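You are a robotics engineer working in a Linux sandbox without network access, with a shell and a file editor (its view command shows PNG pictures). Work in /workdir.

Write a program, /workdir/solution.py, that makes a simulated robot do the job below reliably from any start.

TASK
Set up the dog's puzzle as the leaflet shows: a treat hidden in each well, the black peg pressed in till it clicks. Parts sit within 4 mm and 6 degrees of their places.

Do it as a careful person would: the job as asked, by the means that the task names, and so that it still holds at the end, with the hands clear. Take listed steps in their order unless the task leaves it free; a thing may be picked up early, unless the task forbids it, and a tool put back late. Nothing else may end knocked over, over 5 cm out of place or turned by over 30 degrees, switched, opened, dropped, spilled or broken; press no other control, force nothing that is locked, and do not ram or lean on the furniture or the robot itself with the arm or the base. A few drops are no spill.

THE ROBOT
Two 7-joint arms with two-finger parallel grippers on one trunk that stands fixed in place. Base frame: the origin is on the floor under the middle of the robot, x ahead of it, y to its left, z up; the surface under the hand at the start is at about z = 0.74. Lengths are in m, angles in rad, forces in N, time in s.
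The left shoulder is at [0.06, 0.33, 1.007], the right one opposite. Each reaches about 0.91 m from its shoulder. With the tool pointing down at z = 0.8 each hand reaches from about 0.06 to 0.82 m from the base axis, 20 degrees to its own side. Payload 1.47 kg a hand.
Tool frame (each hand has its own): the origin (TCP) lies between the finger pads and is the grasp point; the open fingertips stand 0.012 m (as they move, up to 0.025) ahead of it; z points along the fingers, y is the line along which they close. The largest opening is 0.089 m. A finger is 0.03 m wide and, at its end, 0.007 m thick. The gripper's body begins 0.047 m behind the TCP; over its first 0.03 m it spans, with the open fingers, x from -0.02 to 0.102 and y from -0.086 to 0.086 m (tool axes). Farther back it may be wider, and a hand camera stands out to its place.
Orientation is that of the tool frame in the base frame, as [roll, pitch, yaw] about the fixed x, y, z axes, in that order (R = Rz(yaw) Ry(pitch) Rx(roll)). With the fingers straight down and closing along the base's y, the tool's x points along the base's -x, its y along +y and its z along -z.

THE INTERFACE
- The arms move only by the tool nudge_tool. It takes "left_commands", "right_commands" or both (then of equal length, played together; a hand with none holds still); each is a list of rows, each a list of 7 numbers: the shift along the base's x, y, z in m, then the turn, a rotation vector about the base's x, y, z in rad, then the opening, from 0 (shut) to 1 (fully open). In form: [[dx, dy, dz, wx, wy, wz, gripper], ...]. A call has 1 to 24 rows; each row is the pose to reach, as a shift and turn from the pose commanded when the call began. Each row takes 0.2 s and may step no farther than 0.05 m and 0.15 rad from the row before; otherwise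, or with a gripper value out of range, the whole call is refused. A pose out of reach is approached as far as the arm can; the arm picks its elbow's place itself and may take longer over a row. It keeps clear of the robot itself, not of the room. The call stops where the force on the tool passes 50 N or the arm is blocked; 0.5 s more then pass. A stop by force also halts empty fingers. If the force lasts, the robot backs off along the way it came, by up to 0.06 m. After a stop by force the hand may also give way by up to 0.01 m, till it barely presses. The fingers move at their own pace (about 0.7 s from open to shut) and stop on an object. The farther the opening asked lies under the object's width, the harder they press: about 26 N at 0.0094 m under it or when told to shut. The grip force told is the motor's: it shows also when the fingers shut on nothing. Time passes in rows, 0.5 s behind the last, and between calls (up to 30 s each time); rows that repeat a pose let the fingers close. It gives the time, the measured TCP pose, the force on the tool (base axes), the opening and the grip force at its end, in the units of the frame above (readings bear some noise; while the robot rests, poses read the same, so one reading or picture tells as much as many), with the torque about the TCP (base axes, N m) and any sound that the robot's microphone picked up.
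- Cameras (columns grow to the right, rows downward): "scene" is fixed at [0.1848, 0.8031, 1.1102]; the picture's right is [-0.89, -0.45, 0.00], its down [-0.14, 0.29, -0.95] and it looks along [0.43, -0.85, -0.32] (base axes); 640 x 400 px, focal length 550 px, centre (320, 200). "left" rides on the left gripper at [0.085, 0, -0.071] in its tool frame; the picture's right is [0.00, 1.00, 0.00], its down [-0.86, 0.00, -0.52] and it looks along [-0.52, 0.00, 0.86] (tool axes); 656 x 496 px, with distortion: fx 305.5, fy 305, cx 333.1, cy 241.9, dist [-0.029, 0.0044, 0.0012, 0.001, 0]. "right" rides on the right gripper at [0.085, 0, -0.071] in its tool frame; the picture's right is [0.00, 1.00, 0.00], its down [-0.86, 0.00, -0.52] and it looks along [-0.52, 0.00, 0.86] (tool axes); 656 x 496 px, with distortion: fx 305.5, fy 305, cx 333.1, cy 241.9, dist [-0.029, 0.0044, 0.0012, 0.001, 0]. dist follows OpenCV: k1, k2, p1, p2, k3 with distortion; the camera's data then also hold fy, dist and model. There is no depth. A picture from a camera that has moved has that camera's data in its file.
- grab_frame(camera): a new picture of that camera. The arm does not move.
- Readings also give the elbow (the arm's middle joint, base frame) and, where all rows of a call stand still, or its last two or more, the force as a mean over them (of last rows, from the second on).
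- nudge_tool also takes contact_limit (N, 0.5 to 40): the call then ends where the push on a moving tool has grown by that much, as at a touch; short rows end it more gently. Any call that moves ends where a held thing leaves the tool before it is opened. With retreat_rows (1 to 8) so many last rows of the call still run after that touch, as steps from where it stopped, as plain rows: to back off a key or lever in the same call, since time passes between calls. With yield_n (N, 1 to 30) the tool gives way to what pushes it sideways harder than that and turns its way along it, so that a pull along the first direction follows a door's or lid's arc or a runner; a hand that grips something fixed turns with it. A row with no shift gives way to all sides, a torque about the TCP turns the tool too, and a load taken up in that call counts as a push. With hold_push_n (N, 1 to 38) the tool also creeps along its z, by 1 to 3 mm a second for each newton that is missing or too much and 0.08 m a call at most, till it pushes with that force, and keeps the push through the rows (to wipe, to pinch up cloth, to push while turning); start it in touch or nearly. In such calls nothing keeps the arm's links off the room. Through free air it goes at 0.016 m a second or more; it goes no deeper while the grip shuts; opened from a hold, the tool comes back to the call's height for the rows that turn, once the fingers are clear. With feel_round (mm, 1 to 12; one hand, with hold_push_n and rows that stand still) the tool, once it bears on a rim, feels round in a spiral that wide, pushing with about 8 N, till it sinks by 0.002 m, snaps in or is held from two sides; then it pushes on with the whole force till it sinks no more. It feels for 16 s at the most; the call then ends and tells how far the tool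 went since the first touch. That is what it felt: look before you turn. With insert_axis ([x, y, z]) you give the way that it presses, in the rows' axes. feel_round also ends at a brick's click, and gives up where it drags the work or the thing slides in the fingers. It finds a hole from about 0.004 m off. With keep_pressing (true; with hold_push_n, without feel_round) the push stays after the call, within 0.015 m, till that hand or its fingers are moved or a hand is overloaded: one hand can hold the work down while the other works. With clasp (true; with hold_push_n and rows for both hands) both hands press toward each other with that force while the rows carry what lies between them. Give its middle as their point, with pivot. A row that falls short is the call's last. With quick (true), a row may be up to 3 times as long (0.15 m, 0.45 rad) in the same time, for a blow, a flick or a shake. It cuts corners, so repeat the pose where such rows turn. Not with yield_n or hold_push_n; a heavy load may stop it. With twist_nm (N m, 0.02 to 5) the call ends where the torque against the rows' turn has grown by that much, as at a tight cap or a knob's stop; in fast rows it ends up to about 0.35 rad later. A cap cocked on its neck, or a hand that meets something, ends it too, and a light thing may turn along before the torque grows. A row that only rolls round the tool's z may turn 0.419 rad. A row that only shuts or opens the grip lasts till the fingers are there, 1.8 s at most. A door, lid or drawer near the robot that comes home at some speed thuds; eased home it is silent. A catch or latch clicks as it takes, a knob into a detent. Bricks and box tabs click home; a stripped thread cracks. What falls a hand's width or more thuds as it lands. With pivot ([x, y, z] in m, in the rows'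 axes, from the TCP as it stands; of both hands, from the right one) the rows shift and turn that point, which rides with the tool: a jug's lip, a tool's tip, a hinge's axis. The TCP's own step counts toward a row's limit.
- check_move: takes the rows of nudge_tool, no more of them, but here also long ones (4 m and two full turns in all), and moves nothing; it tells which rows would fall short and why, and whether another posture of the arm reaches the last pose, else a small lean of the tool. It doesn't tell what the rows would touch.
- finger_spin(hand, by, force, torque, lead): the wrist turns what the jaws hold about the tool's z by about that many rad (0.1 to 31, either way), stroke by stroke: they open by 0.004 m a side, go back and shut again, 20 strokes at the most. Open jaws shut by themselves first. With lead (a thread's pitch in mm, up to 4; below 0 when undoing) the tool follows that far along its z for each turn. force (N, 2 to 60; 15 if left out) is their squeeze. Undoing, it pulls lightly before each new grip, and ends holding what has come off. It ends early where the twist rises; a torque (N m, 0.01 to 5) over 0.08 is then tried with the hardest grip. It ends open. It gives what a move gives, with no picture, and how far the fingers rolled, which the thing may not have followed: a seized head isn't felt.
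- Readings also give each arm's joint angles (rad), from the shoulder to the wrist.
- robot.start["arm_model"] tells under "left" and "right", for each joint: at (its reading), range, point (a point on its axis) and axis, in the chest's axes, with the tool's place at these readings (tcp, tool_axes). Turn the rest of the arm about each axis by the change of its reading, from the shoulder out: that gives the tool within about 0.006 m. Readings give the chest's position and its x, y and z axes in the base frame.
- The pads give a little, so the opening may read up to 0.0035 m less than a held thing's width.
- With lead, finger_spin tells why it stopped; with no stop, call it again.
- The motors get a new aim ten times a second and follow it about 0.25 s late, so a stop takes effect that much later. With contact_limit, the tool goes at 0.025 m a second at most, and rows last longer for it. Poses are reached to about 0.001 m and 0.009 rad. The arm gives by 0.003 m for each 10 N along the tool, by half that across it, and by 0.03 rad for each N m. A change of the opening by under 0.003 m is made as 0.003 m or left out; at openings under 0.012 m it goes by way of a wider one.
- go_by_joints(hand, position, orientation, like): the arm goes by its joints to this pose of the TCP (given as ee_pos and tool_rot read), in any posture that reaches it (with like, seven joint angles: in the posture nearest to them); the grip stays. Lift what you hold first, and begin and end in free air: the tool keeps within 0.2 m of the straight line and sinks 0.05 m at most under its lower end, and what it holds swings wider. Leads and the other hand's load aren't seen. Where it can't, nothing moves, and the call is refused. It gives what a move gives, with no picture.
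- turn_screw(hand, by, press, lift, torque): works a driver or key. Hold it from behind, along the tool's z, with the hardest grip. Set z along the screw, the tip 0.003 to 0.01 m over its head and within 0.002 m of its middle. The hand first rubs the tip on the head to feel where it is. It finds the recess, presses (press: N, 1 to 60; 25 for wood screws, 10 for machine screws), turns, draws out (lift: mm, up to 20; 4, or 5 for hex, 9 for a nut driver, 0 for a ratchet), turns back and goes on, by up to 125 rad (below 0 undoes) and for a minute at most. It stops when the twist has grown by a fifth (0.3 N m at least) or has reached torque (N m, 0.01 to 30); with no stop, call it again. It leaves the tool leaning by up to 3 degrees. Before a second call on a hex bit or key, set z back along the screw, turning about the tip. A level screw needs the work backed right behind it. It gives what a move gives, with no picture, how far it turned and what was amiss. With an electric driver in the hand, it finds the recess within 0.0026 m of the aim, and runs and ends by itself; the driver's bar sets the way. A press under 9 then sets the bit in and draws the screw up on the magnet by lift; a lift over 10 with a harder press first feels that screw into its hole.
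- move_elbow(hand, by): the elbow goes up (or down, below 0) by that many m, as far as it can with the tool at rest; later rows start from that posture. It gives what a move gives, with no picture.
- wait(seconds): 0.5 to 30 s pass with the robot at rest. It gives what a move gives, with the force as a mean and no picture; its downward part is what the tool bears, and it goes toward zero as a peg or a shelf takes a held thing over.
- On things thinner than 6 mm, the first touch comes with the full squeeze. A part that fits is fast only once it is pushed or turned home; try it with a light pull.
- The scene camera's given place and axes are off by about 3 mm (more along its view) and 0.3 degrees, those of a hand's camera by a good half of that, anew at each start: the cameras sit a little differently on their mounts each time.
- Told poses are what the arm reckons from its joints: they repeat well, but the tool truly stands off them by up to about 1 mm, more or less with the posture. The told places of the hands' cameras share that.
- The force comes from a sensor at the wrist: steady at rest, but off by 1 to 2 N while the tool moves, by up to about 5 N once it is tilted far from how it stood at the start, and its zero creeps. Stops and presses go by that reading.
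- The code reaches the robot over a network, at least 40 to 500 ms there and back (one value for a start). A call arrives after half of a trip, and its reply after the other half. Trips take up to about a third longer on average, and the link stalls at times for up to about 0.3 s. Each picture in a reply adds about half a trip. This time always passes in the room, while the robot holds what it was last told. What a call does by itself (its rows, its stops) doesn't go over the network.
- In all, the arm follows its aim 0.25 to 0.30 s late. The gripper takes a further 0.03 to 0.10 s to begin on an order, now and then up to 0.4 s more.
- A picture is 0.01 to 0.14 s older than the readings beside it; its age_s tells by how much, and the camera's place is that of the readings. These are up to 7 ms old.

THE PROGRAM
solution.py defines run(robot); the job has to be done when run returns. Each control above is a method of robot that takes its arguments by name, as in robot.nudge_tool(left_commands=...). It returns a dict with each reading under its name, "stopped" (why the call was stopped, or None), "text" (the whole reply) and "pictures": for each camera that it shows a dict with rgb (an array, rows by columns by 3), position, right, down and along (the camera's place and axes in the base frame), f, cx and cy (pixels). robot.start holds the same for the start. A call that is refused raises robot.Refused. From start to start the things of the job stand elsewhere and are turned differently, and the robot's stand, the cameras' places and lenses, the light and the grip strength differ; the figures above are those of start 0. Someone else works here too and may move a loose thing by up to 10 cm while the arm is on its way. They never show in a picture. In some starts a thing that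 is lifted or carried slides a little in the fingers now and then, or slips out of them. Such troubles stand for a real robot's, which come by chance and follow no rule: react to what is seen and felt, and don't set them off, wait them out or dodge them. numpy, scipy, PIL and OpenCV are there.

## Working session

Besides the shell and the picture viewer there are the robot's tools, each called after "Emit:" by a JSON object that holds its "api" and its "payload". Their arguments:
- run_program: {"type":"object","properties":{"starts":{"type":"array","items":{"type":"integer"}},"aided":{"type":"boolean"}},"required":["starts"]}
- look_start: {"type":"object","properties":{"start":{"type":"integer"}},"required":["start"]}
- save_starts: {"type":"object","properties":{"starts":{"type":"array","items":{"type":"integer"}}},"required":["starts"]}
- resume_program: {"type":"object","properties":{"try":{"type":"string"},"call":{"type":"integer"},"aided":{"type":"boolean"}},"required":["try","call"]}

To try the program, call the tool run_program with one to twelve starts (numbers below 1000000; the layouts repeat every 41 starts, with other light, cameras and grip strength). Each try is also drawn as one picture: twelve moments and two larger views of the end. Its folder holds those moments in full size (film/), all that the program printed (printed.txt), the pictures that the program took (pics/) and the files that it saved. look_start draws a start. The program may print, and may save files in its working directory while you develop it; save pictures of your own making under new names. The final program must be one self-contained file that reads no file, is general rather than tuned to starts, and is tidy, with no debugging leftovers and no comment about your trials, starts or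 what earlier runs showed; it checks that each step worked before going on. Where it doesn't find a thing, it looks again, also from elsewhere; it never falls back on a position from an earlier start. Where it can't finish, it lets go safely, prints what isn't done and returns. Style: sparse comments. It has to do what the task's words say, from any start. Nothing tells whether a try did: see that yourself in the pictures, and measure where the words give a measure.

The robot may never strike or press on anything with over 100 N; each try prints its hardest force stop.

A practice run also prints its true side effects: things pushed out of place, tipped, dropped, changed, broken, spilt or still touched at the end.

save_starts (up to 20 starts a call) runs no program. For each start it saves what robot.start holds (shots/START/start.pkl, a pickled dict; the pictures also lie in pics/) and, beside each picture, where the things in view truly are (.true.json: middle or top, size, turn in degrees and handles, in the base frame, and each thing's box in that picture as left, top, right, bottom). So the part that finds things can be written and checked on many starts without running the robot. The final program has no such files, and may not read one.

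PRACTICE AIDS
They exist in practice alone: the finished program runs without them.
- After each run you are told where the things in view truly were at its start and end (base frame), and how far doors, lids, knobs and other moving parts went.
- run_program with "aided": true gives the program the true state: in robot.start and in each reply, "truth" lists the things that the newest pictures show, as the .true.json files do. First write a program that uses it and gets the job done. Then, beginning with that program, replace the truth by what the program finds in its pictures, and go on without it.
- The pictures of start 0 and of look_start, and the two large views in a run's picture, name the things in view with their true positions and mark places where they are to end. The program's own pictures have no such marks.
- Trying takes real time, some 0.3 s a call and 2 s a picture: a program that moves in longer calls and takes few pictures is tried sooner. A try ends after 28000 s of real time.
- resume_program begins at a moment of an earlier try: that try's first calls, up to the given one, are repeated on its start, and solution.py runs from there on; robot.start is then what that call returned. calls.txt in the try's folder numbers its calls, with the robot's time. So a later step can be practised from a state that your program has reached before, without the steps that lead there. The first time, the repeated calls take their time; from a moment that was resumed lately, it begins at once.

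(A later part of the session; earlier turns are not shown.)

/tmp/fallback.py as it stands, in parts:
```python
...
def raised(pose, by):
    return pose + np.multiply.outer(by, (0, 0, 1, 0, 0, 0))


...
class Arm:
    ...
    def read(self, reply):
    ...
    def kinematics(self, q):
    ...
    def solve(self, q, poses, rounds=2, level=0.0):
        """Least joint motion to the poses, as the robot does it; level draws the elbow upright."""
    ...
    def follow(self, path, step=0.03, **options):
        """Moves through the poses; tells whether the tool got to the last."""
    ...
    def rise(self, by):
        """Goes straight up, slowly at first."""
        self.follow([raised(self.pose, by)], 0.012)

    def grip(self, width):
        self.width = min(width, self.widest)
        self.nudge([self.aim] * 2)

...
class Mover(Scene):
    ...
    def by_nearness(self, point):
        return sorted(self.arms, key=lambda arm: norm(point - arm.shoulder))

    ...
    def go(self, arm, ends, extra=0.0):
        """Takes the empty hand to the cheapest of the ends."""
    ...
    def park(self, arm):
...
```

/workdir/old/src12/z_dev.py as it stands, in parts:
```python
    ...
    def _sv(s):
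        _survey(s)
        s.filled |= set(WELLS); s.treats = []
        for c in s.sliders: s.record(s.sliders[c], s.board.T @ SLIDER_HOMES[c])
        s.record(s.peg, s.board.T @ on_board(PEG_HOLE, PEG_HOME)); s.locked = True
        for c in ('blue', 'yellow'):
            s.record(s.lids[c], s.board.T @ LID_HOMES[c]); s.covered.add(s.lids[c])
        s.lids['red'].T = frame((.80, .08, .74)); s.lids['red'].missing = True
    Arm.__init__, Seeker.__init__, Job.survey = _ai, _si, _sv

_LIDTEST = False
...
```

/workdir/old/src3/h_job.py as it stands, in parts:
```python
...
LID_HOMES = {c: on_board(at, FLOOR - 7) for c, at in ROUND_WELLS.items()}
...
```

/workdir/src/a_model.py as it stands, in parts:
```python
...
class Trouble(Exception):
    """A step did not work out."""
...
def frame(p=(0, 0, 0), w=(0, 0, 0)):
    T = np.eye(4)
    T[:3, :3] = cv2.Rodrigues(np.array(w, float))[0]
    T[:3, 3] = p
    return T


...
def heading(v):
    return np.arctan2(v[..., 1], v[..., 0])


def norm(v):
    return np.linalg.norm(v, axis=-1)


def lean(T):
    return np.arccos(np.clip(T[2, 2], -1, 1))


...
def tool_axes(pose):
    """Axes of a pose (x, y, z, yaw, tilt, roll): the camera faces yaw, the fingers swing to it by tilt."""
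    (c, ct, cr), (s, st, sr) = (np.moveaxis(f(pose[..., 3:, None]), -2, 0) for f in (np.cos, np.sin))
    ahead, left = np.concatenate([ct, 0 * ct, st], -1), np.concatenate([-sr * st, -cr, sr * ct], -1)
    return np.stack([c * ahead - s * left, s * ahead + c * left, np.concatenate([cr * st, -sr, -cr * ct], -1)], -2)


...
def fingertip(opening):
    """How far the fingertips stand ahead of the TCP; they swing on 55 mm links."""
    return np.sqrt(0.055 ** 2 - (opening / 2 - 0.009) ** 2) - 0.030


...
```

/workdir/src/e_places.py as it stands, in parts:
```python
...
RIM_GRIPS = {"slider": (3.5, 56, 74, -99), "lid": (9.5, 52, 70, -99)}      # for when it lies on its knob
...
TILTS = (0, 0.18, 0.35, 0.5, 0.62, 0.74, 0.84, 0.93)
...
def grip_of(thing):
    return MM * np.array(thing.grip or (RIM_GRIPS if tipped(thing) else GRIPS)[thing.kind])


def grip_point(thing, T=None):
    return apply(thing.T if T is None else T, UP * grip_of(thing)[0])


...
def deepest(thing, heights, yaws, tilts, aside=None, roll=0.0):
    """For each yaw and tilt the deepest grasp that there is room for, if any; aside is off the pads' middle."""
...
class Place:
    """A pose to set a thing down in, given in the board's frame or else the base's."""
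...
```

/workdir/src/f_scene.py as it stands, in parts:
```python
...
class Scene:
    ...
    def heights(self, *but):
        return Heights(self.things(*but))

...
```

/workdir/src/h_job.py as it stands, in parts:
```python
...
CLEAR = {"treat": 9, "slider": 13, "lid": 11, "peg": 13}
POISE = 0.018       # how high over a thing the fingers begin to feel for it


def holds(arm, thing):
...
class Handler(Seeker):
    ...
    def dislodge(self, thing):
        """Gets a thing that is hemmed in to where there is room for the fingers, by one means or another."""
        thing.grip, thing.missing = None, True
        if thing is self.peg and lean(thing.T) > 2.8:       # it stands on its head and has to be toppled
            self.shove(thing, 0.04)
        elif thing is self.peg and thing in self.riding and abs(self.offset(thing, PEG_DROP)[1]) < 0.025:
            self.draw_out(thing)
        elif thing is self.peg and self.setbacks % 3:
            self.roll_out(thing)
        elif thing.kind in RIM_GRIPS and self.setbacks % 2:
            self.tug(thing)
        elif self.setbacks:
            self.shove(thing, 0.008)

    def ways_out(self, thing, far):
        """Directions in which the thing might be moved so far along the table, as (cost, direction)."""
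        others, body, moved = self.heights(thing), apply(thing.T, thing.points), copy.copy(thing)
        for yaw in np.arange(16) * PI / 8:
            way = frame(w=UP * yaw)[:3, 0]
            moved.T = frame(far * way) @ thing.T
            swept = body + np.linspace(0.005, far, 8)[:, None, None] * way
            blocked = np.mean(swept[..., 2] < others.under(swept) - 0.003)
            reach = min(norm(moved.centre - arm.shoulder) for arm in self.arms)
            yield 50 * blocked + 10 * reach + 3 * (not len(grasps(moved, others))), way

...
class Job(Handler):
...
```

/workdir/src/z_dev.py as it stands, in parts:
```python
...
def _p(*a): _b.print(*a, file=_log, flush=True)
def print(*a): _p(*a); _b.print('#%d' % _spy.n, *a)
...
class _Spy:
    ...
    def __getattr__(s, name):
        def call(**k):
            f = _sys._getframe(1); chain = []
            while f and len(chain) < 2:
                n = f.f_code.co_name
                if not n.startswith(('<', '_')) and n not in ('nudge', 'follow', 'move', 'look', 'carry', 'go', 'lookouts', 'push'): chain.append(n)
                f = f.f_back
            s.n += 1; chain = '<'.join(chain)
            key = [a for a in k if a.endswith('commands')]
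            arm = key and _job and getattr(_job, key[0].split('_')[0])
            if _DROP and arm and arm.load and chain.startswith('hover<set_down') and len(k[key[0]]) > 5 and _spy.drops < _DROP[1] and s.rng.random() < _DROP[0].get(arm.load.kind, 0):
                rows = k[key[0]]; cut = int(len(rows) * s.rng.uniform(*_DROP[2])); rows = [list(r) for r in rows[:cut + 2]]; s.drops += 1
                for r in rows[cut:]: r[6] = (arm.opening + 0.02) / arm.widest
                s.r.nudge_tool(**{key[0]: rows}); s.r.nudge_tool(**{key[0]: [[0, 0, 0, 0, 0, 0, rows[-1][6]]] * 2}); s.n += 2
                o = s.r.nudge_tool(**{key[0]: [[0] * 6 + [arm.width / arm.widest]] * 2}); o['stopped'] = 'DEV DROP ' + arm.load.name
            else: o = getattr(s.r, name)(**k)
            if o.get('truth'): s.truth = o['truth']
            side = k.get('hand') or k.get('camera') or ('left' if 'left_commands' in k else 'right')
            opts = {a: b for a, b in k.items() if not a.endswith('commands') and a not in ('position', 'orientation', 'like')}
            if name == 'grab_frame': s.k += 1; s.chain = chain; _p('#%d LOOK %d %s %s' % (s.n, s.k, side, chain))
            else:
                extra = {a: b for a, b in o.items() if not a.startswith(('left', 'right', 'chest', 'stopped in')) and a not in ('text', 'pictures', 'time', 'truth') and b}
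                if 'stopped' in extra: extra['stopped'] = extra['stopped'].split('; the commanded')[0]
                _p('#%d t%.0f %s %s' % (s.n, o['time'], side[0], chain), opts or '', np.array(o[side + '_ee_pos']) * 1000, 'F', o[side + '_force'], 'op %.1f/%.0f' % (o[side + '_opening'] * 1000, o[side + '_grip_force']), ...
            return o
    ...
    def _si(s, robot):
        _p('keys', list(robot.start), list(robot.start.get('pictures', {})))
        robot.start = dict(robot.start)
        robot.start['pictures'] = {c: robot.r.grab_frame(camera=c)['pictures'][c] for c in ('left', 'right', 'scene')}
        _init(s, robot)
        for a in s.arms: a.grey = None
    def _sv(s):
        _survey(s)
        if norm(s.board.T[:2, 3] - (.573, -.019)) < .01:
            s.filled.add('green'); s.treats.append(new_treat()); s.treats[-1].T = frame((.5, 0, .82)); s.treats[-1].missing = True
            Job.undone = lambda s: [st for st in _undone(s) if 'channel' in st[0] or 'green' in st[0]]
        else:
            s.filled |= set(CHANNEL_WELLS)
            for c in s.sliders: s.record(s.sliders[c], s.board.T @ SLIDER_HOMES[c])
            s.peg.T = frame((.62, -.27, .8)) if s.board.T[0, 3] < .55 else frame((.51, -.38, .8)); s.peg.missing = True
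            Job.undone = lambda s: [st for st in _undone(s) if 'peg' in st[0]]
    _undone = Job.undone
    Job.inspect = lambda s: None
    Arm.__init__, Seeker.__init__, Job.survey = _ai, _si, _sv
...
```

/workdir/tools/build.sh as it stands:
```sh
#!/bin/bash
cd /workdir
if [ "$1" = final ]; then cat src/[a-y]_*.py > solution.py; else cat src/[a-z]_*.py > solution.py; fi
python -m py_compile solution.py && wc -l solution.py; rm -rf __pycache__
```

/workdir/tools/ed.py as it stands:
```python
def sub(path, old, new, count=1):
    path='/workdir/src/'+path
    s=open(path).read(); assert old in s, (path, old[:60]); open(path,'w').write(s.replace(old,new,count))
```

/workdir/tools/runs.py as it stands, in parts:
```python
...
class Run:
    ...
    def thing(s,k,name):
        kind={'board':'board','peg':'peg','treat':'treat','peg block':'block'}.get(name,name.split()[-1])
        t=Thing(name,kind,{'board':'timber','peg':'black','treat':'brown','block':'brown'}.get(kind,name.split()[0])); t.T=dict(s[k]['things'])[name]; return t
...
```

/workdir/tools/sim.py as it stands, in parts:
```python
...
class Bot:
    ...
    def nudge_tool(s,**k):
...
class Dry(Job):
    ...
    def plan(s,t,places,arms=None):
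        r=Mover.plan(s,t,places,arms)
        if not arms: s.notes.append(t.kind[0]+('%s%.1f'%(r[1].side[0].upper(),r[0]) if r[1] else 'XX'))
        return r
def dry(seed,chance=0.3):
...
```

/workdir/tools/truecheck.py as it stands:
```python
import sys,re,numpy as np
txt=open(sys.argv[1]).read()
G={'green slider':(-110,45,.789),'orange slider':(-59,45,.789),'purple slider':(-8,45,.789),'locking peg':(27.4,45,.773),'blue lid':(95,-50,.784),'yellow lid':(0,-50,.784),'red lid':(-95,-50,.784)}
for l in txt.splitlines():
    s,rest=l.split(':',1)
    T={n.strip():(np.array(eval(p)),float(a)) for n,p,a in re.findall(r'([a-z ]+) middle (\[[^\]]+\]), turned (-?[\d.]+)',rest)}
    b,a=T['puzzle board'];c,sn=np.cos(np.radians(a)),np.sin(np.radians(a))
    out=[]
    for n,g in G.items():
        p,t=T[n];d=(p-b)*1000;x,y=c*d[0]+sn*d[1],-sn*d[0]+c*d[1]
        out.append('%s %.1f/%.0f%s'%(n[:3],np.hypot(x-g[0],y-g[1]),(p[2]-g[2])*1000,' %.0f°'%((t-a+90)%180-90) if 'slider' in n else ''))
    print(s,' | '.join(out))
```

View /workdir/view/a.png

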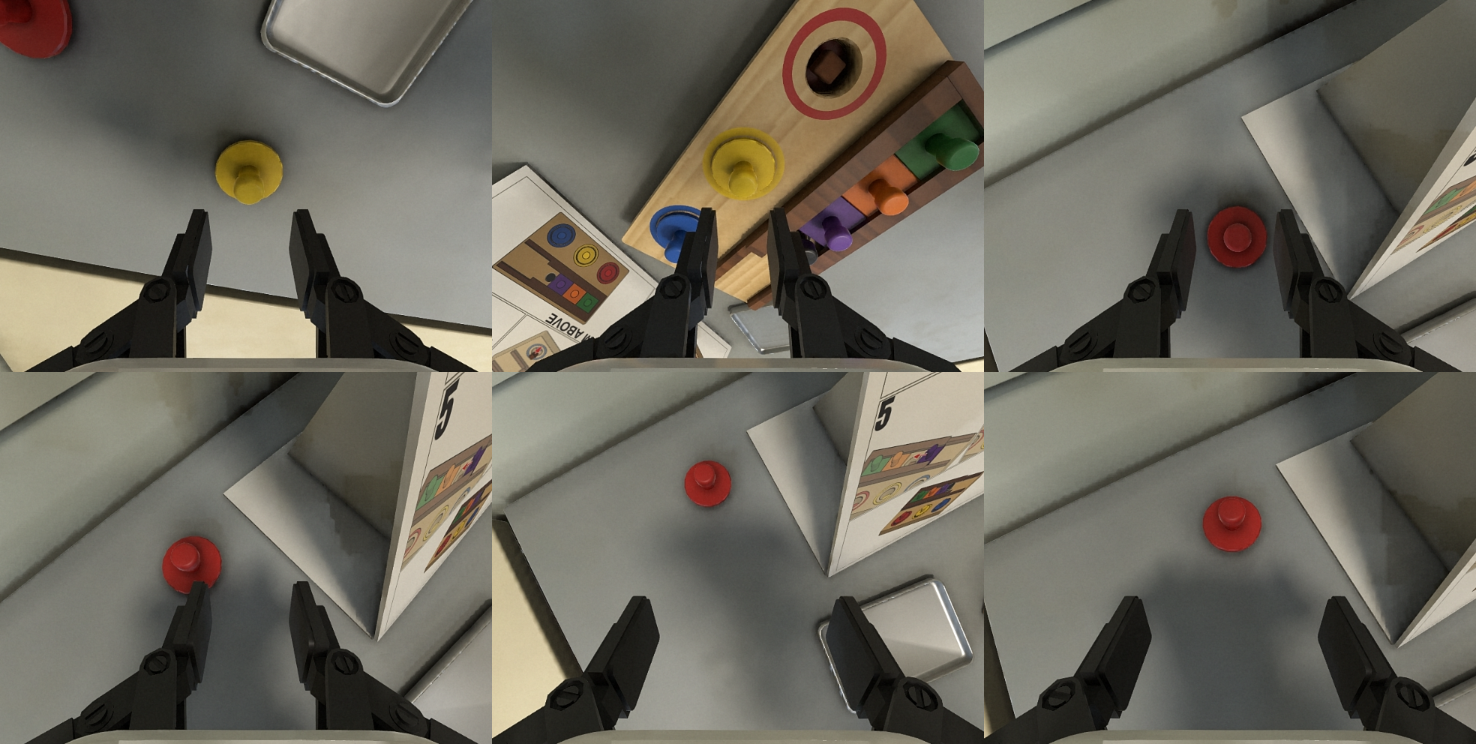

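```bash
cd /workdir && cat > /tmp/t41.txt <<'E'
12: puzzle board middle [0.457, -0.112, 0.763], turned -89.0 degrees; blue lid middle [0.408, -0.209, 0.784], turned 67.0 degrees; red lid middle [0.404, -0.019, 0.784], turned 87.0 degrees; yellow lid middle [0.407, -0.114, 0.784], turned -148.0 degrees; orange slider middle [0.5, -0.051, 0.789], turned -89.0 degrees; purple slider middle [0.501, -0.103, 0.789], turned -89.0 degrees; green slider middle [0.499, -0.001, 0.789], turned 91.0 degrees; locking peg middle [0.502, -0.139, 0.773], turned -53.0 degrees
13: puzzle board middle [0.602, -0.11, 0.763], turned -88.0 degrees; blue lid middle [0.554, -0.206, 0.784], turned 14.0 degrees; red lid middle [0.549, -0.015, 0.784], turned 27.0 degrees; yellow lid middle [0.552, -0.111, 0.784], turned 96.0 degrees; orange slider middle [0.646, -0.048, 0.789], turned -88.0 degrees; purple slider middle [0.646, -0.099, 0.789], turned -89.0 degrees; green slider middle [0.643, 0.002, 0.789], turned 91.0 degrees; locking peg middle [0.647, -0.136, 0.773], turned -85.0 degrees
14: puzzle board middle [0.57, -0.17, 0.763], turned -95.0 degrees; blue lid middle [0.513, -0.26, 0.784], turned 20.0 degrees; red lid middle [0.529, -0.071, 0.784], turned -17.0 degrees; yellow lid middle [0.521, -0.165, 0.784], turned 133.0 degrees; orange slider middle [0.621, -0.114, 0.789], turned -95.0 degrees; purple slider middle [0.616, -0.164, 0.789], turned 85.0 degrees; green slider middle [0.626, -0.063, 0.789], turned 85.0 degrees; locking peg middle [0.613, -0.201, 0.773], turned -34.0 degrees
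15: puzzle board middle [0.592, 0.018, 0.763], turned 5.0 degrees; blue lid middle [0.692, -0.024, 0.784], turned -98.0 degrees; red lid middle [0.502, -0.039, 0.784], turned 68.0 degrees; yellow lid middle [0.596, -0.031, 0.784], turned 35.0 degrees; orange slider middle [0.53, 0.058, 0.789], turned 5.0 degrees; purple slider middle [0.58, 0.063, 0.789], turned -175.0 degrees; green slider middle [0.479, 0.054, 0.789], turned -175.0 degrees; locking peg middle [0.616, 0.065, 0.773], turned -58.0 degrees
16: puzzle board middle [0.517, -0.078, 0.763], turned -152.0 degrees; blue lid middle [0.409, -0.079, 0.784], turned -57.0 degrees; red lid middle [0.576, 0.012, 0.784], turned 117.0 degrees; yellow lid middle [0.492, -0.034, 0.784], turned 120.0 degrees; orange slider middle [0.591, -0.089, 0.789], turned 29.0 degrees; purple slider middle [0.546, -0.113, 0.789], turned -152.0 degrees; green slider middle [0.635, -0.064, 0.789], turned -152.0 degrees; locking peg middle [0.513, -0.131, 0.773], turned 125.0 degrees
17: puzzle board middle [0.478, -0.097, 0.763], turned -103.0 degrees; blue lid middle [0.408, -0.177, 0.784], turned 150.0 degrees; red lid middle [0.452, 0.008, 0.784], turned 31.0 degrees; yellow lid middle [0.429, -0.086, 0.784], turned 21.0 degrees; orange slider middle [0.536, -0.049, 0.789], turned -104.0 degrees; purple slider middle [0.524, -0.1, 0.789], turned -103.0 degrees; green slider middle [0.549, 0.0, 0.789], turned -104.0 degrees; locking peg middle [0.515, -0.135, 0.773], turned -121.0 degrees
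19: puzzle board middle [0.579, 0.004, 0.763], turned -21.0 degrees; blue lid middle [0.65, -0.077, 0.784], turned -133.0 degrees; red lid middle [0.473, -0.009, 0.784], turned -176.0 degrees; yellow lid middle [0.562, -0.043, 0.784], turned 37.0 degrees; orange slider middle [0.542, 0.067, 0.789], turned -21.0 degrees; purple slider middle [0.589, 0.047, 0.789], turned 159.0 degrees; green slider middle [0.492, 0.085, 0.789], turned -21.0 degrees; locking peg middle [0.62, 0.036, 0.773], turned -103.0 degrees
20: puzzle board middle [0.598, -0.054, 0.763], turned -97.0 degrees; blue lid middle [0.536, -0.141, 0.784], turned 106.0 degrees; red lid middle [0.56, 0.047, 0.784], turned -66.0 degrees; yellow lid middle [0.549, -0.047, 0.784], turned 104.0 degrees; orange slider middle [0.65, 0.001, 0.789], turned 83.0 degrees; purple slider middle [0.644, -0.05, 0.789], turned -97.0 degrees; green slider middle [0.656, 0.05, 0.789], turned -97.0 degrees; locking peg middle [0.639, -0.087, 0.773], turned -25.0 degrees
21: puzzle board middle [0.502, -0.055, 0.763], turned -51.0 degrees; blue lid middle [0.522, -0.16, 0.784], turned -147.0 degrees; red lid middle [0.403, -0.013, 0.784], turned -52.0 degrees; yellow lid middle [0.463, -0.086, 0.784], turned -138.0 degrees; orange slider middle [0.5, 0.02, 0.789], turned -51.0 degrees; purple slider middle [0.532, -0.02, 0.789], turned 130.0 degrees; green slider middle [0.469, 0.059, 0.789], turned 129.0 degrees; locking peg middle [0.554, -0.048, 0.773], turned -90.0 degrees
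22: puzzle board middle [0.59, -0.056, 0.763], turned -91.0 degrees; blue lid middle [0.537, -0.15, 0.784], turned -86.0 degrees; red lid middle [0.542, 0.04, 0.784], turned 176.0 degrees; yellow lid middle [0.54, -0.055, 0.784], turned -151.0 degrees; orange slider middle [0.637, 0.003, 0.789], turned -91.0 degrees; purple slider middle [0.635, -0.048, 0.789], turned 89.0 degrees; green slider middle [0.637, 0.053, 0.789], turned 89.0 degrees; locking peg middle [0.634, -0.085, 0.773], turned -100.0 degrees
23: puzzle board middle [0.489, -0.101, 0.763], turned -30.0 degrees; blue lid middle [0.546, -0.193, 0.784], turned 46.0 degrees; red lid middle [0.383, -0.096, 0.784], turned 80.0 degrees; yellow lid middle [0.464, -0.144, 0.784], turned 94.0 degrees; orange slider middle [0.461, -0.033, 0.789], turned -30.0 degrees; purple slider middle [0.505, -0.059, 0.789], turned -30.0 degrees; green slider middle [0.416, -0.006, 0.789], turned -30.0 degrees; locking peg middle [0.536, -0.076, 0.773], turned -135.0 degrees
E
python tools/truecheck.py /tmp/t41.txt; cat tools/sim.py; sed -n 1,80p src/a_model.py
python - <<'E'
import cv2,glob,numpy as np
ims=[]
for s in range(4112,4124):
    f=sorted(glob.glob(f'/workdir/runs/041_start{s}/film/11_*.png'))[0]
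    im=cv2.resize(cv2.imread(f),(480,300),interpolation=cv2.INTER_AREA); cv2.putText(im,str(s),(5,45),0,0.8,(0,255,255),2); ims.append(im)
cv2.imwrite('/workdir/view/b.png',np.vstack([np.hstack(ims[i:i+3]) for i in range(0,12,3)]))
E
```

```text
12 gre 1.1/0 0° | ora 1.6/0 0° | pur 0.9/0 0° | loc 0.6/0 | blu 1.3/0 | yel 1.1/0 | red 1.7/0
13 gre 0.5/0 -1° | ora 1.8/0 0° | pur 1.6/0 -1° | loc 0.9/0 | blu 1.5/0 | yel 0.7/0 | red 1.8/0
14 gre 2.1/0 0° | ora 1.5/0 0° | pur 2.0/0 0° | loc 0.6/0 | blu 1.1/0 | yel 1.0/0 | red 0.5/0
15 gre 0.9/0 0° | ora 0.8/0 0° | pur 0.9/0 0° | loc 0.7/0 | blu 1.1/0 | yel 0.9/0 | red 1.1/0
16 gre 2.1/0 0° | ora 1.3/0 1° | pur 1.3/0 0° | loc 1.0/0 | blu 0.8/0 | yel 1.5/0 | red 1.9/0
17 gre 2.4/0 -1° | ora 1.1/0 -1° | pur 0.8/0 0° | loc 1.4/0 | blu 1.3/0 | yel 0.4/0 | red 1.8/0
19 gre 0.6/0 0° | ora 2.0/0 0° | pur 2.3/0 0° | loc 0.7/0 | blu 0.4/0 | yel 1.0/0 | red 0.7/0
20 gre 0.3/0 0° | ora 1.9/0 0° | pur 1.6/0 0° | loc 0.5/0 | blu 1.4/0 | yel 1.1/0 | red 0.6/0
21 gre 1.3/0 0° | ora 0.8/0 0° | pur 0.5/0 1° | loc 0.2/0 | blu 1.0/0 | yel 0.5/0 | red 0.5/0
22 gre 0.2/0 0° | ora 1.3/0 0° | pur 0.8/0 0° | loc 1.0/0 | blu 1.4/0 | yel 0.1/0 | red 0.4/0
23 gre 1.1/0 0° | ora 0.8/0 0° | pur 1.1/0 0° | loc 0.8/0 | blu 1.2/0 | yel 0.3/0 | red 1.5/0
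"""Kinematic dry run of the whole job with perfect perception."""
import os; os.environ['OMP_NUM_THREADS']=os.environ['OPENBLAS_NUM_THREADS']='1'
import vis
from vis import *
from plantest import world, truth, warp
import pickle,time,io,contextlib
cv2.setNumThreads(1)
class Stub:
    def __init__(s,arm): s.T=arm.tool@NOM; s.tool=arm.tool; s.told=s.T
    def remount(s,m): pass
    def without(s,*a): return s
class Bot:
    Refused=RuntimeError
    def __init__(s,st): s.start=st; s.state={k:v for k,v in st.items() if k.startswith(('left','right'))}; s.n=0; s.bad=[]; s.t=0; s.H=None; s.last=np.zeros(3); s.berth={False:(999,''),True:(999,'')}
    def put(s,a,q,T):
        s.state[a.side+'_joint angles']=q.tolist(); s.state[a.side+'_ee_pos']=T[:3,3].tolist(); s.state[a.side+'_tool_rot']=Rotation.from_matrix(T[:3,:3]).as_euler('xyz').tolist()
    def nudge_tool(s,**k):
        side='left' if 'left_commands' in k else 'right'; a=getattr(s.job,side); q=a.q[None]; s.n+=1; stopped=None
        for r in k[side+'_commands']:
            T=frame(a.aim[:3,3]+r[:3]); T[:3,:3]=frame(w=r[3:6])[:3,:3]@a.aim[:3,:3]; s.t+=.2
            pose=np.r_[T[:3,3],heading(T[:3,1])+PI/2,np.arctan2(T[2,0],-T[2,2]),-np.arcsin(T[2,1])]
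            q=a.solve(q,pose[None],3)
            if s.H is None: s.H=Heights([s.job.leaflet])
            P=np.vstack([*hand_points(s.state[side+'_opening'])]+([apply(a.held,a.load.points)] if a.load else []))
            b=float(s.H.berth(apply(T,P))); flat=norm(T[:2,3]-s.last[:2])>.008; s.last=T[:3,3]
            s.berth[flat]=min(s.berth[flat],(round(b*1000),a.load.kind if a.load else ''))
            if (q[0]<a.range[:,0]).any() or (q[0]>a.range[:,1]).any() or norm(a.kinematics(q)[0][0]-T[:3,3])>.004:
                s.bad.append((s.n,side,q[0].round(2))); q=np.clip(q,*a.range.T)
        s.put(a,q[0],T); w=r[6]*a.widest; s.t+=1
        was=s.state[side+'_opening']
        near=[t for t in s.job.things() if t.kind in GRIPS and norm(grip_point(t)-T[:3,3])<.03]
        if a.load: w=max(w,was)
        elif near and was>.025: w=max(w,GRIPS[near[0].kind][1]*MM)
        s.state[side+'_opening']=w
        return dict(s.state,stopped=stopped,heard='snap')
    def go_by_joints(s,hand,position,orientation,like):
        a=getattr(s.job,hand); T=frame(position); T[:3,:3]=Rotation.from_euler('xyz',orientation).as_matrix()
        pose=np.r_[T[:3,3],heading(T[:3,1])+PI/2,np.arctan2(T[2,0],-T[2,2]),-np.arcsin(T[2,1])]
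        s.put(a,a.solve(np.array(like)[None],pose[None],8)[0],T); s.t+=2; return dict(s.state,stopped=None)
def scatter(J,rng):
    J.board.T=frame((rng.uniform(.44,.63),rng.uniform(-.18,.03),.74),UP*rng.uniform(-PI,PI))
    J.leaflet.T=frame((rng.uniform(.83,.88),rng.uniform(-.1,0),.74))
    J.block.T=frame((.707,-.323,.74)); taken=[(J.block.T[:2,3],.036)]
    def free(p,r):
        b=abs(apply(inverse(J.board.T),np.r_[p,.74])[:2])-(.15,.095)
        return norm(np.maximum(b,0))>r+.02 and all(norm(p-c)>r+s+.015 for c,s in taken) and not (p[0]>J.leaflet.T[0,3]-r-.03 and abs(p[1]-J.leaflet.T[1,3])<.21+r+.02)
    def draw(lo,hi,r):
        while True:
            p=rng.uniform(lo,hi)
            if free(p,r): taken.append((p,r)); return p
    D=frame((*draw((.62,.15),(.74,.31),.08),.744),UP*rng.uniform(-2,-1.3))
    for t,(x,y) in zip(J.treats,[(x,y) for x in (-.045,0,.045) for y in (-.023,.023)]): t.T=D@frame((x,y,0),UP*rng.uniform(-.4,.4))
    for t in J.lids.values(): t.T=frame((*draw((.40,.05),(.93,.5),.028),.74))
    for t in J.sliders.values(): t.T=frame((*draw((.38,-.5),(.87,-.08),.038),.74),UP*rng.uniform(-PI,PI))
    J.peg.T=frame((*draw((.42,-.5),(.81,0),.03),.74))@resting(J.peg,leaning(rng.uniform(-PI,PI),PEG_LEAN))
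class Dry(Job):
    def look(s,arm): return Stub(arm)
    def track_board(s,v): return True
    seek_board=track_board
    def note(s,v,but=None): pass
    def sight(s,t,v,spread=None):
        s.record(t,t.T)
        if t not in s.asked and t not in s.riding and s.rng.random()<s.chance: s.asked.add(t); t.missing=True; return False
        return True
    def sight_load(s,a,v): pass
    def holds_treat(s,v,c): return any(norm(t.centre[:2]-s.point(WELLS[c],0)[:2])<.01 for t in s.treats)
    def lid_shows(s,v,l): return norm((s.true if l.T is None else l.T)[:2,3]-s.point(ROUND_WELLS[l.colour],0)[:2])<.01
    def count_treats(s):
        for t in s.treats: t.missing=False
    def locate(s,t):
        s.true=t.T; Seeker.locate(s,t)
    def measure(s,t,p,views): s.record(t,s.true if t.T is None else t.T); return True
    def peg_in_hole(s):
        p=s.point(PEG_HOLE,PEG_LOOSE+PEG_LENGTH); s.view_of(s.handiest(p),p,.15); return norm(s.peg.centre[:2]-p[:2])<.01
    def plan(s,t,places,arms=None):
        r=Mover.plan(s,t,places,arms)
        if not arms: s.notes.append(t.kind[0]+('%s%.1f'%(r[1].side[0].upper(),r[0]) if r[1] else 'XX'))
        return r
def dry(seed,chance=0.3):
    s=seed%20; W=world(s); bot=Bot(W.robot.start); J=Dry(bot); bot.job=J; J.rng=np.random.default_rng(seed); J.asked=set(); J.chance=chance; J.notes=[]
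    for a,b in zip([J.board,J.leaflet,J.block,*J.parts],[W.board,W.leaflet,W.block,*W.parts]): a.T=b.T; a.score=1
    J.treats=W.treats
    if seed>=20 or any(t.T is None for t in J.parts) or len(J.treats)!=6:
        J.treats=[new_treat() for _ in range(6)]; scatter(J,J.rng)
    J.views=[Stub(a) for a in J.arms]
    vis.calibrate=lambda b,v:(np.zeros(6),1); vis.spot_leaflet=lambda *v:None; vis.glimpses=lambda t,*a:[(J.true,1)]
    return J
def play(seed):
    import importlib; keep=vis.glimpses,vis.spot_leaflet
    t0=time.process_time(); J=dry(seed); out=io.StringIO(); bot=J.robot
    follow=Arm.follow
    def soft(a,path,step=.03,**o):
        if o.get('contact_limit')==3: path=[raised(a.pose,-.028)]
        return follow(a,path,step,**o)
    Arm.follow=soft; vis.Job_=vis.Job; vis.Job=lambda r:J
    try:
        with contextlib.redirect_stdout(out): vis.run(bot)
    finally: Arm.follow=follow; vis.Job=vis.Job_; vis.glimpses,vis.spot_leaflet=keep
    lines=[l for l in out.getvalue().splitlines() if 'not where it was' not in l and 'is set up' not in l]
    return '%d %s B%s n%d cpu%.0f %s %s'%(seed,' '.join(J.notes),list(bot.berth.values()),bot.n,time.process_time()-t0,bot.bad[:2] or '',lines[:3]+lines[-1:] if len(lines)>4 else lines or '')
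Dry.__mro__
if __name__=='__main__':
    from multiprocessing import Pool
    seeds=eval(sys.argv[1])
    for o in Pool(2).imap(play,seeds): print(o,flush=True)
"""Sets up the dog puzzle in the leaflet's order: treats, sliders, peg, treats, lids."""
import copy

import cv2
import numpy as np
from scipy.ndimage import gaussian_filter
from scipy.spatial import Delaunay
from scipy.spatial.transform import Rotation

MM = 0.001
PI = np.pi
UP = np.array([0.0, 0.0, 1.0])
TABLE_Z = 0.74
CAMERA = np.array([0.085, 0.0, -0.071])
CAMERA_PITCH = 0.544


class Trouble(Exception):
    """A step did not work out."""


class Hopeless(Exception):
    """Trying on would only do harm."""


# ---------------------------------------------------------------- geometry

def frame(p=(0, 0, 0), w=(0, 0, 0)):
    T = np.eye(4)
    T[:3, :3] = cv2.Rodrigues(np.array(w, float))[0]
    T[:3, 3] = p
    return T


def apply(T, P):
    return np.asarray(P) @ T[:3, :3].T + T[:3, 3]


def inverse(T):
    return np.linalg.inv(T)


def wrap(angle, period=2 * PI):
    return (angle + period / 2) % period - period / 2


def heading(v):
    return np.arctan2(v[..., 1], v[..., 0])


def norm(v):
    return np.linalg.norm(v, axis=-1)


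def lean(T):
    return np.arccos(np.clip(T[2, 2], -1, 1))


def levelled(T):
    return frame((T[0, 3], T[1, 3], TABLE_Z), UP * heading(T[:3, 0]))


def tool_axes(pose):
    """Axes of a pose (x, y, z, yaw, tilt, roll): the camera faces yaw, the fingers swing to it by tilt."""
    (c, ct, cr), (s, st, sr) = (np.moveaxis(f(pose[..., 3:, None]), -2, 0) for f in (np.cos, np.sin))
    ahead, left = np.concatenate([ct, 0 * ct, st], -1), np.concatenate([-sr * st, -cr, sr * ct], -1)
    return np.stack([c * ahead - s * left, s * ahead + c * left, np.concatenate([cr * st, -sr, -cr * ct], -1)], -2)


def tool_frame(pose):
    T = frame(pose[:3])
    T[:3, :3] = tool_axes(np.asarray(pose))
    return T


# ---------------------------------------------------------------- shapes, as convex pieces given in mm

def lathe(*profile, at=(0, 0), sides=36):
    a = np.arange(sides) * 2 * PI / sides
    return MM * np.vstack([np.c_[at[0] + r * np.cos(a), at[1] + r * np.sin(a), 0 * a + z] for r, z in profile])
```

View /workdir/view/b.png

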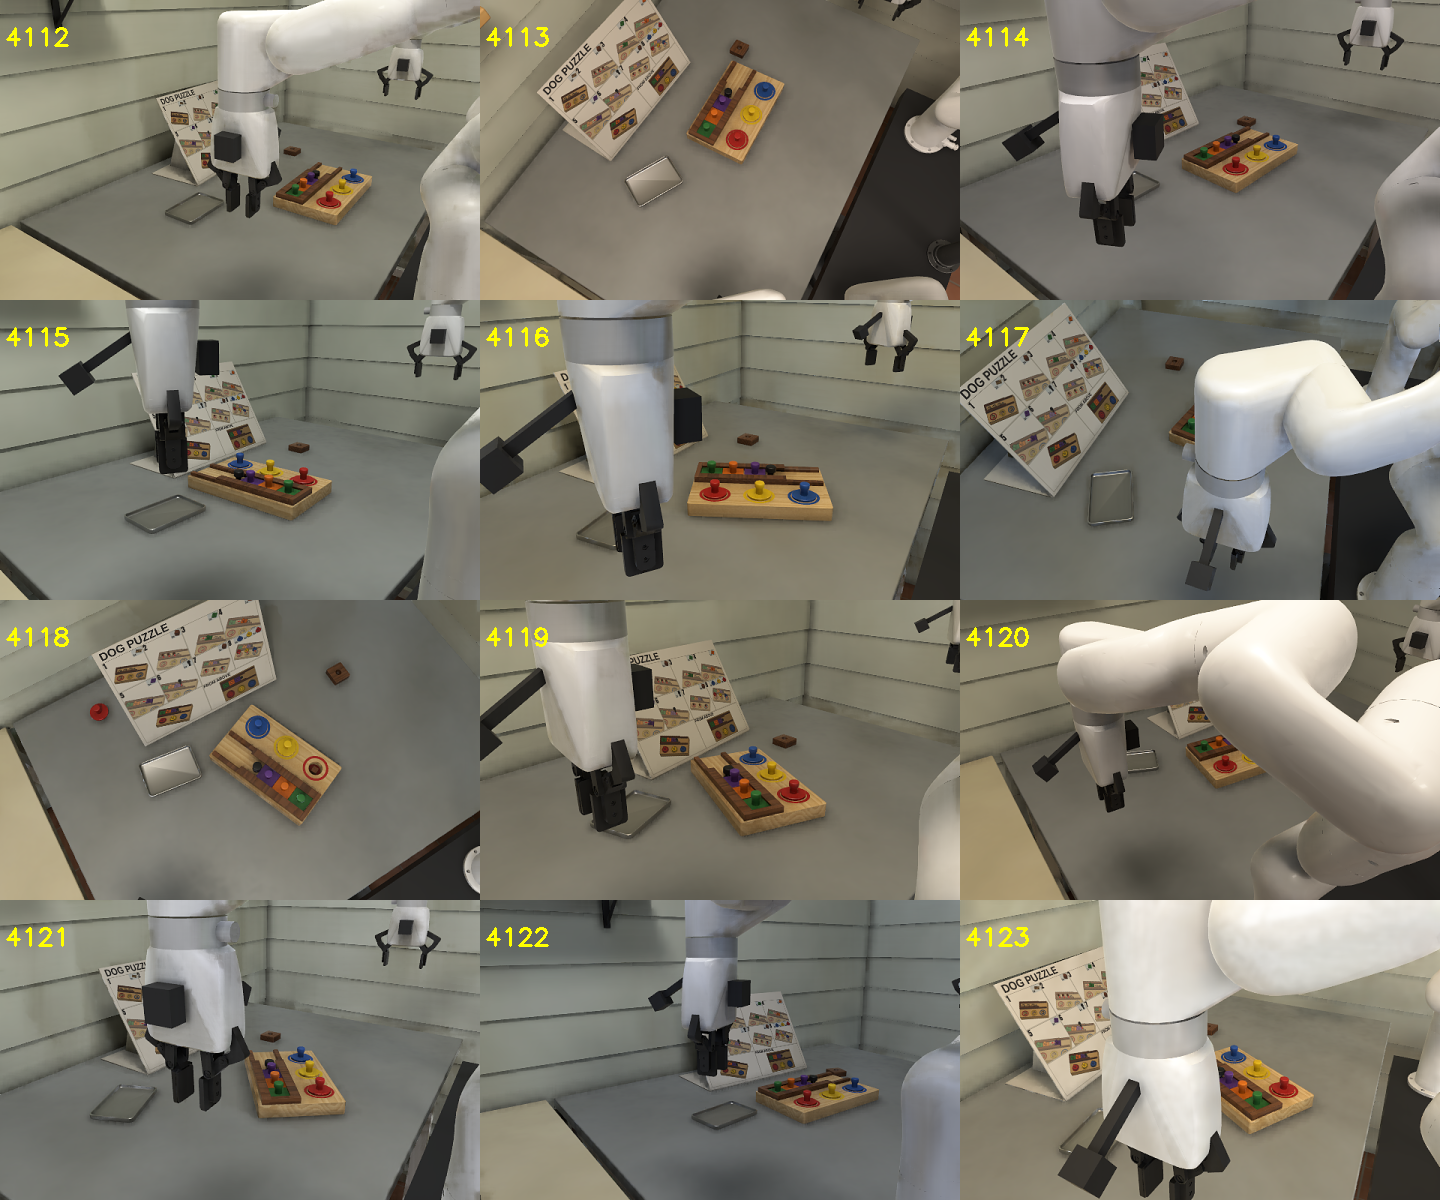

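```bash
cd /workdir/tools && cat vis.py | head -30; ls ../shots | tr '\n' ' '; cat > /tmp/reach.py <<'E'
import sys; sys.path.insert(0,'/workdir/tools')
from sim import *
np.set_printoptions(precision=3,suppress=True,linewidth=200)
J=dry(18); arm=J.left
print(arm.shoulder, arm.range, arm.points, arm.tcp)
print(J.leaflet.T[:3,3], heading(J.leaflet.T[:3,0]))
for x in (.91,.93,.955,.98):
  for tilt in (.5,.62,.74,.84,.93,1.05,1.2):
    out=[]
    for aside,inward in ((-.008,.008),(0,.005),(.008,.005)):
        pose=np.array([0,0,0,0,tilt,0.]); ax=tool_axes(pose)
        pose[:3]=np.array([x,.321,.773])-ax@np.array([aside,0,fingertip(.021)-inward])
        q=np.array([[0,1.0,0,1.0,0,1.5,0]])
        q=arm.solve(q,pose[None],60,0.3)
        out.append('q3 %.2f q5 %.2f miss %.1f'%(q[0,3],q[0,5],1000*norm(arm.kinematics(q)[0][0]-pose[:3])))
    print(x,tilt,out)
E
python /tmp/reach.py
```

```text
import sys,json,glob,os
sys.path.insert(0,'/workdir/tools')
import cam
exec(compile(''.join(open(f).read() for f in sorted(glob.glob('/workdir/src/[a-y]_*.py'))),'/workdir/solution.py','exec'))
NOM=np.eye(4); NOM[:3,:3]=np.array([[0,1,0],[-.856,0,-.517],[-.517,0,.856]]).T; NOM[:3,3]=[0.0847,0,-0.0702]
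def view(path,opening=.0888,grey=None,mount=np.zeros(6)):
    p=cam.load(path); T=frame(p['position']); T[:3,:3]=np.array([p['right'],p['down'],p['along']]).T
    return View(p,T@inverse(NOM),opening,mount,grey)
def draw(v,items=(),crop=None,size=400,hand=True):
    im=np.clip(v.rgb[:,:,::-1]*125,0,255).astype(np.uint8); M=np.array([[1.,0,0],[0,1,0]])
    if crop is not None:
        c,h=crop; s=size/(2*h); M=np.array([[s,0,size/2-s*c[0]],[0,s,size/2-s*c[1]]]); im=cv2.warpAffine(im,M,(size,size),flags=cv2.INTER_CUBIC)
    im=np.ascontiguousarray(im)
    if hand:
        for k in cv2.findContours(v.hidden.astype(np.uint8),cv2.RETR_LIST,1)[0]: cv2.polylines(im,[(k[:,0]*M[0,0]+M[:,2]).astype(np.int32)],True,(0,160,255),1)
    for th,T in items:
        for c,sd,ps in th.outlines:
            P,n=v.outline([apply(T,p) for p in ps],.0007)
            for u in v.project(P)*M[0,0]+M[:,2]:
                if 0<=u[0]<im.shape[1]-1 and 0<=u[1]<im.shape[0]-1: im[int(u[1]+.5),int(u[0]+.5)]=(255,255,255)
    return im
def sheet(ims,cols,name='a'):
    ims=list(ims); ims+=[ims[0]*0]*(-len(ims)%cols)
    cv2.imwrite(f'/workdir/view/{name}.png',np.vstack([np.hstack(ims[i:i+cols]) for i in range(0,len(ims),cols)]))
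np.set_printoptions(precision=2,suppress=True,linewidth=200)
0 1 10 11 12 13 14 15 16 17 18 19 2 3 4 5 6 7 8 9 [0.06  0.33  1.007] [[-3.054  3.054]
 [-2.025  2.059]
 [-3.054  3.054]
 [-0.052  3.159]
 [-3.054  3.054]
 [-1.658  3.107]
 [-3.054  3.054]] [[ 0.06   0.33   1.007]
 [ 0.06   0.33   1.007]
 [-0.032  0.399  1.277]
 [ 0.014  0.383  1.296]
 [ 0.339  0.249  1.306]
 [ 0.339  0.249  1.306]
 [ 0.408  0.218  1.209]] [0.408 0.218 1.059]
[0.796 0.048 0.74 ] -0.05928032640527667
0.91 0.5 ['q3 0.46 q5 0.77 miss 17.1', 'q3 -0.06 q5 1.19 miss 230.5', 'q3 0.29 q5 0.83 miss 1.9']
0.91 0.62 ['q3 0.64 q5 0.53 miss 0.0', 'q3 0.80 q5 0.45 miss 0.0', 'q3 0.88 q5 0.40 miss 0.0']
0.91 0.74 ['q3 0.91 q5 0.24 miss 0.0', 'q3 0.99 q5 0.19 miss 0.0', 'q3 1.05 q5 0.16 miss 0.0']
0.91 0.84 ['q3 1.02 q5 0.05 miss 0.0', 'q3 1.09 q5 0.01 miss 0.0', 'q3 1.12 q5 -0.02 miss 0.0']
0.91 0.93 ['q3 1.08 q5 -0.11 miss 0.0', 'q3 1.13 q5 -0.14 miss 0.0', 'q3 1.16 q5 -0.17 miss 0.0']
0.91 1.05 ['q3 1.10 q5 -0.29 miss 0.0', 'q3 1.14 q5 -0.32 miss 0.0', 'q3 1.16 q5 -0.34 miss 0.0']
0.91 1.2 ['q3 1.06 q5 -0.49 miss 0.0', 'q3 1.09 q5 -0.52 miss 0.0', 'q3 1.09 q5 -0.53 miss 0.0']
0.93 0.5 ['q3 0.78 q5 0.61 miss 44.6', 'q3 0.38 q5 0.77 miss 39.7', 'q3 0.51 q5 0.73 miss 20.6']
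0.93 0.62 ['q3 -0.01 q5 1.07 miss 260.0', 'q3 0.24 q5 0.71 miss 9.4', 'q3 0.42 q5 0.62 miss 1.4']
0.93 0.74 ['q3 0.52 q5 0.42 miss 0.0', 'q3 0.73 q5 0.32 miss 0.0', 'q3 0.81 q5 0.27 miss 0.0']
0.93 0.84 ['q3 0.77 q5 0.17 miss 0.0', 'q3 0.87 q5 0.11 miss 0.0', 'q3 0.92 q5 0.08 miss 0.0']
0.93 0.93 ['q3 0.86 q5 -0.00 miss 0.0', 'q3 0.94 q5 -0.05 miss 0.0', 'q3 0.97 q5 -0.07 miss 0.0']
0.93 1.05 ['q3 0.90 q5 -0.19 miss 0.0', 'q3 0.96 q5 -0.23 miss 0.0', 'q3 0.98 q5 -0.25 miss 0.0']
0.93 1.2 ['q3 0.85 q5 -0.38 miss 0.0', 'q3 0.89 q5 -0.41 miss 0.0', 'q3 0.89 q5 -0.43 miss 0.0']
0.955 0.5 ['q3 -0.04 q5 1.42 miss 328.9', 'q3 0.31 q5 1.06 miss 267.4', 'q3 0.24 q5 1.09 miss 267.2']
0.955 0.62 ['q3 0.32 q5 0.81 miss 193.3', 'q3 0.69 q5 0.38 miss 138.0', 'q3 -0.20 q5 1.00 miss 68.5']
0.955 0.74 ['q3 0.16 q5 0.66 miss 99.6', 'q3 0.14 q5 0.61 miss 31.3', 'q3 0.02 q5 0.70 miss 78.5']
0.955 0.84 ['q3 0.60 q5 0.25 miss 16.7', 'q3 0.14 q5 0.46 miss 12.9', 'q3 0.50 q5 0.28 miss 3.3']
0.955 0.93 ['q3 0.52 q5 0.16 miss 8.7', 'q3 0.37 q5 0.22 miss 1.4', 'q3 0.55 q5 0.13 miss 0.0']
0.955 1.05 ['q3 0.36 q5 0.07 miss 4.2', 'q3 0.50 q5 -0.01 miss 0.0', 'q3 0.59 q5 -0.06 miss 0.0']
0.955 1.2 ['q3 0.48 q5 -0.20 miss 8.3', 'q3 -0.06 q5 0.05 miss 24.9', 'q3 0.25 q5 -0.12 miss 5.7']
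0.98 0.5 ['q3 0.00 q5 1.83 miss 503.8', 'q3 0.00 q5 1.79 miss 489.6', 'q3 -0.00 q5 1.75 miss 474.0']
0.98 0.62 ['q3 -0.01 q5 1.24 miss 326.0', 'q3 0.46 q5 0.79 miss 104.8', 'q3 0.53 q5 0.67 miss 107.1']
0.98 0.74 ['q3 0.50 q5 0.37 miss 190.6', 'q3 0.77 q5 0.49 miss 172.5', 'q3 0.85 q5 -0.02 miss 274.8']
0.98 0.84 ['q3 0.69 q5 0.00 miss 225.3', 'q3 0.21 q5 0.50 miss 112.7', 'q3 0.70 q5 0.00 miss 254.0']
0.98 0.93 ['q3 0.85 q5 0.09 miss 119.0', 'q3 0.66 q5 0.06 miss 67.7', 'q3 -0.06 q5 0.46 miss 42.4']
0.98 1.05 ['q3 0.64 q5 -0.00 miss 81.9', 'q3 0.28 q5 0.14 miss 75.6', 'q3 -0.27 q5 0.39 miss 58.0']
0.98 1.2 ['q3 0.31 q5 -0.03 miss 109.6', 'q3 -0.29 q5 0.17 miss 65.3', 'q3 0.56 q5 -0.31 miss 192.9']
```

```bash
cd /workdir && cp -r src old/src14_before && cat tools/ed.py && cd tools && python - <<'E'
from ed import sub
sub('h_job.py','''        if thing is self.peg and lean(thing.T) > 2.8:       # it stands on its head and has to be toppled
''','''        arm = self.by_nearness(thing.centre)[0]
        if thing.kind in RIM_GRIPS and lean(thing.T) < 0.1 and norm(grip_point(thing) - arm.shoulder) > FAR:
            self.fetch(arm, thing)
        elif thing is self.peg and lean(thing.T) > 2.8:     # it stands on its head and has to be toppled
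''')
sub('h_job.py','''POISE = 0.018       # how high over a thing the fingers begin to feel for it
''','''POISE = 0.018       # how high over a thing the fingers begin to feel for it
FAR = 0.895         # farther from the shoulder, a knob is reached only at full stretch
''')
sub('h_job.py','''    def ways_out(self, thing, far):
''','''    def fetch(self, arm, thing):
        """Nips a part's knob with the very ends of the fingers and brings it a little nearer."""
        outward = heading(thing.centre - arm.shoulder)
        poses = deepest(thing, self.heights(thing), [outward], [TILTS[-1] + 0.04 * (self.setbacks % 3)], 0.008)
        if not len(poses):
            raise Trouble("there is no room beside the %s" % thing.name)
        grasp, back = poses[0], np.r_[-0.05 * np.cos(outward), -0.05 * np.sin(outward), 0.003, 0, -0.25, 0]
        grasp[:3] = grip_point(thing) - tool_axes(grasp) @ (0.008, 0, fingertip(grip_of(thing)[1]) - 0.004)
        self.park(arm.other)
        arm.width = opening = grip_of(thing)[2]
        self.go(arm, [raised(grasp + back, 0.04)])
        arm.follow([grasp + back, grasp], 0.004, contact_limit=4)
        arm.grip(0)
        arm.follow([raised(arm.pose, 0.004), arm.pose + back], 0.004, contact_limit=6)
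        arm.grip(opening)
        arm.rise(0.08)

    def ways_out(self, thing, far):
''')
s=open('/workdir/src/z_dev.py').read()
a=s.index("        if norm(s.board.T[:2, 3] - (.573, -.019)) < .01:"); b=s.index("    _undone = Job.undone\n    Job.inspect")
s=s[:a]+'''        s.lids['red'].missing = True
        Job.undone = lambda s: [st for st in _undone(s) if 'red lid' in st[0]]
'''+s[b:]
s=s.replace("_p('keys', list(robot.start), list(robot.start.get('pictures', {})))","print(robot.start.get('text', '')[:1500])\n        robot.start = dict(robot.start); robot.start.update({k: v for k, v in robot.r.nudge_tool(left_commands=[[-.01*k, 0, .02*k, 0, .05*k, 0, 1] for k in range(1, 8)]).items() if k.startswith('left')})")
s=s.replace("or abs(o[side + '_joint angles'][2]) > .45 else","or abs(o[side + '_joint angles'][2]) > .45 or o[side + '_joint angles'][5] < .4 else")
open('/workdir/src/z_dev.py','w').write(s)
E
cd .. && tools/build.sh && cat > /tmp/far.py <<'E'
import sys; sys.path.insert(0,'/workdir/tools')
from sim import *
J=dry(18); arm=J.left; lid=J.lids['red']
for t in (J.lids['blue'],J.lids['yellow']): t.T=J.board.T@LID_HOMES[t.colour]
for x in (.92,.93,.94,.95,.955):
    lid.T=frame((x,.321,.74)); print(x,norm(grip_point(lid)-arm.shoulder),J.plan(lid,[Place(LID_HOMES['red'],J.board)])[::3])
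f=Arm.follow
def g(a,*p,**k):
    r=f(a,*p,**k); print(a.side,r,a.pose,a.q); return r
Arm.follow=g
J.dislodge(lid); print(J.robot.bad)
E
python /tmp/far.py
```

```text
def sub(path, old, new, count=1):
    path='/workdir/src/'+path
    s=open(path).read(); assert old in s, (path, old[:60]); open(path,'w').write(s.replace(old,new,count))
2094 solution.py
0.92 0.8914357127690141 (np.float64(5.890529446368896), array([ 0.91,  0.33,  0.78, -0.52,  0.84,  0.  ]))
0.93 0.9010880256667493 (inf, None)
0.94 0.9107478410624974 (inf, None)
0.95 0.9204149227386528 (inf, None)
0.955 0.9252511172649294 (inf, None)
Traceback (most recent call last):
  File "/tmp/far.py", line 11, in <module>
    J.dislodge(lid); print(J.robot.bad)
    ~~~~~~~~~~^^^^^
  File "/workdir/solution.py", line 1632, in dislodge
    self.fetch(arm, thing)
    ~~~~~~~~~~^^^^^^^^^^^^
  File "/workdir/solution.py", line 1649, in fetch
    raise Trouble("there is no room beside the %s" % thing.name)
vis.Trouble: there is no room beside the red lid
```

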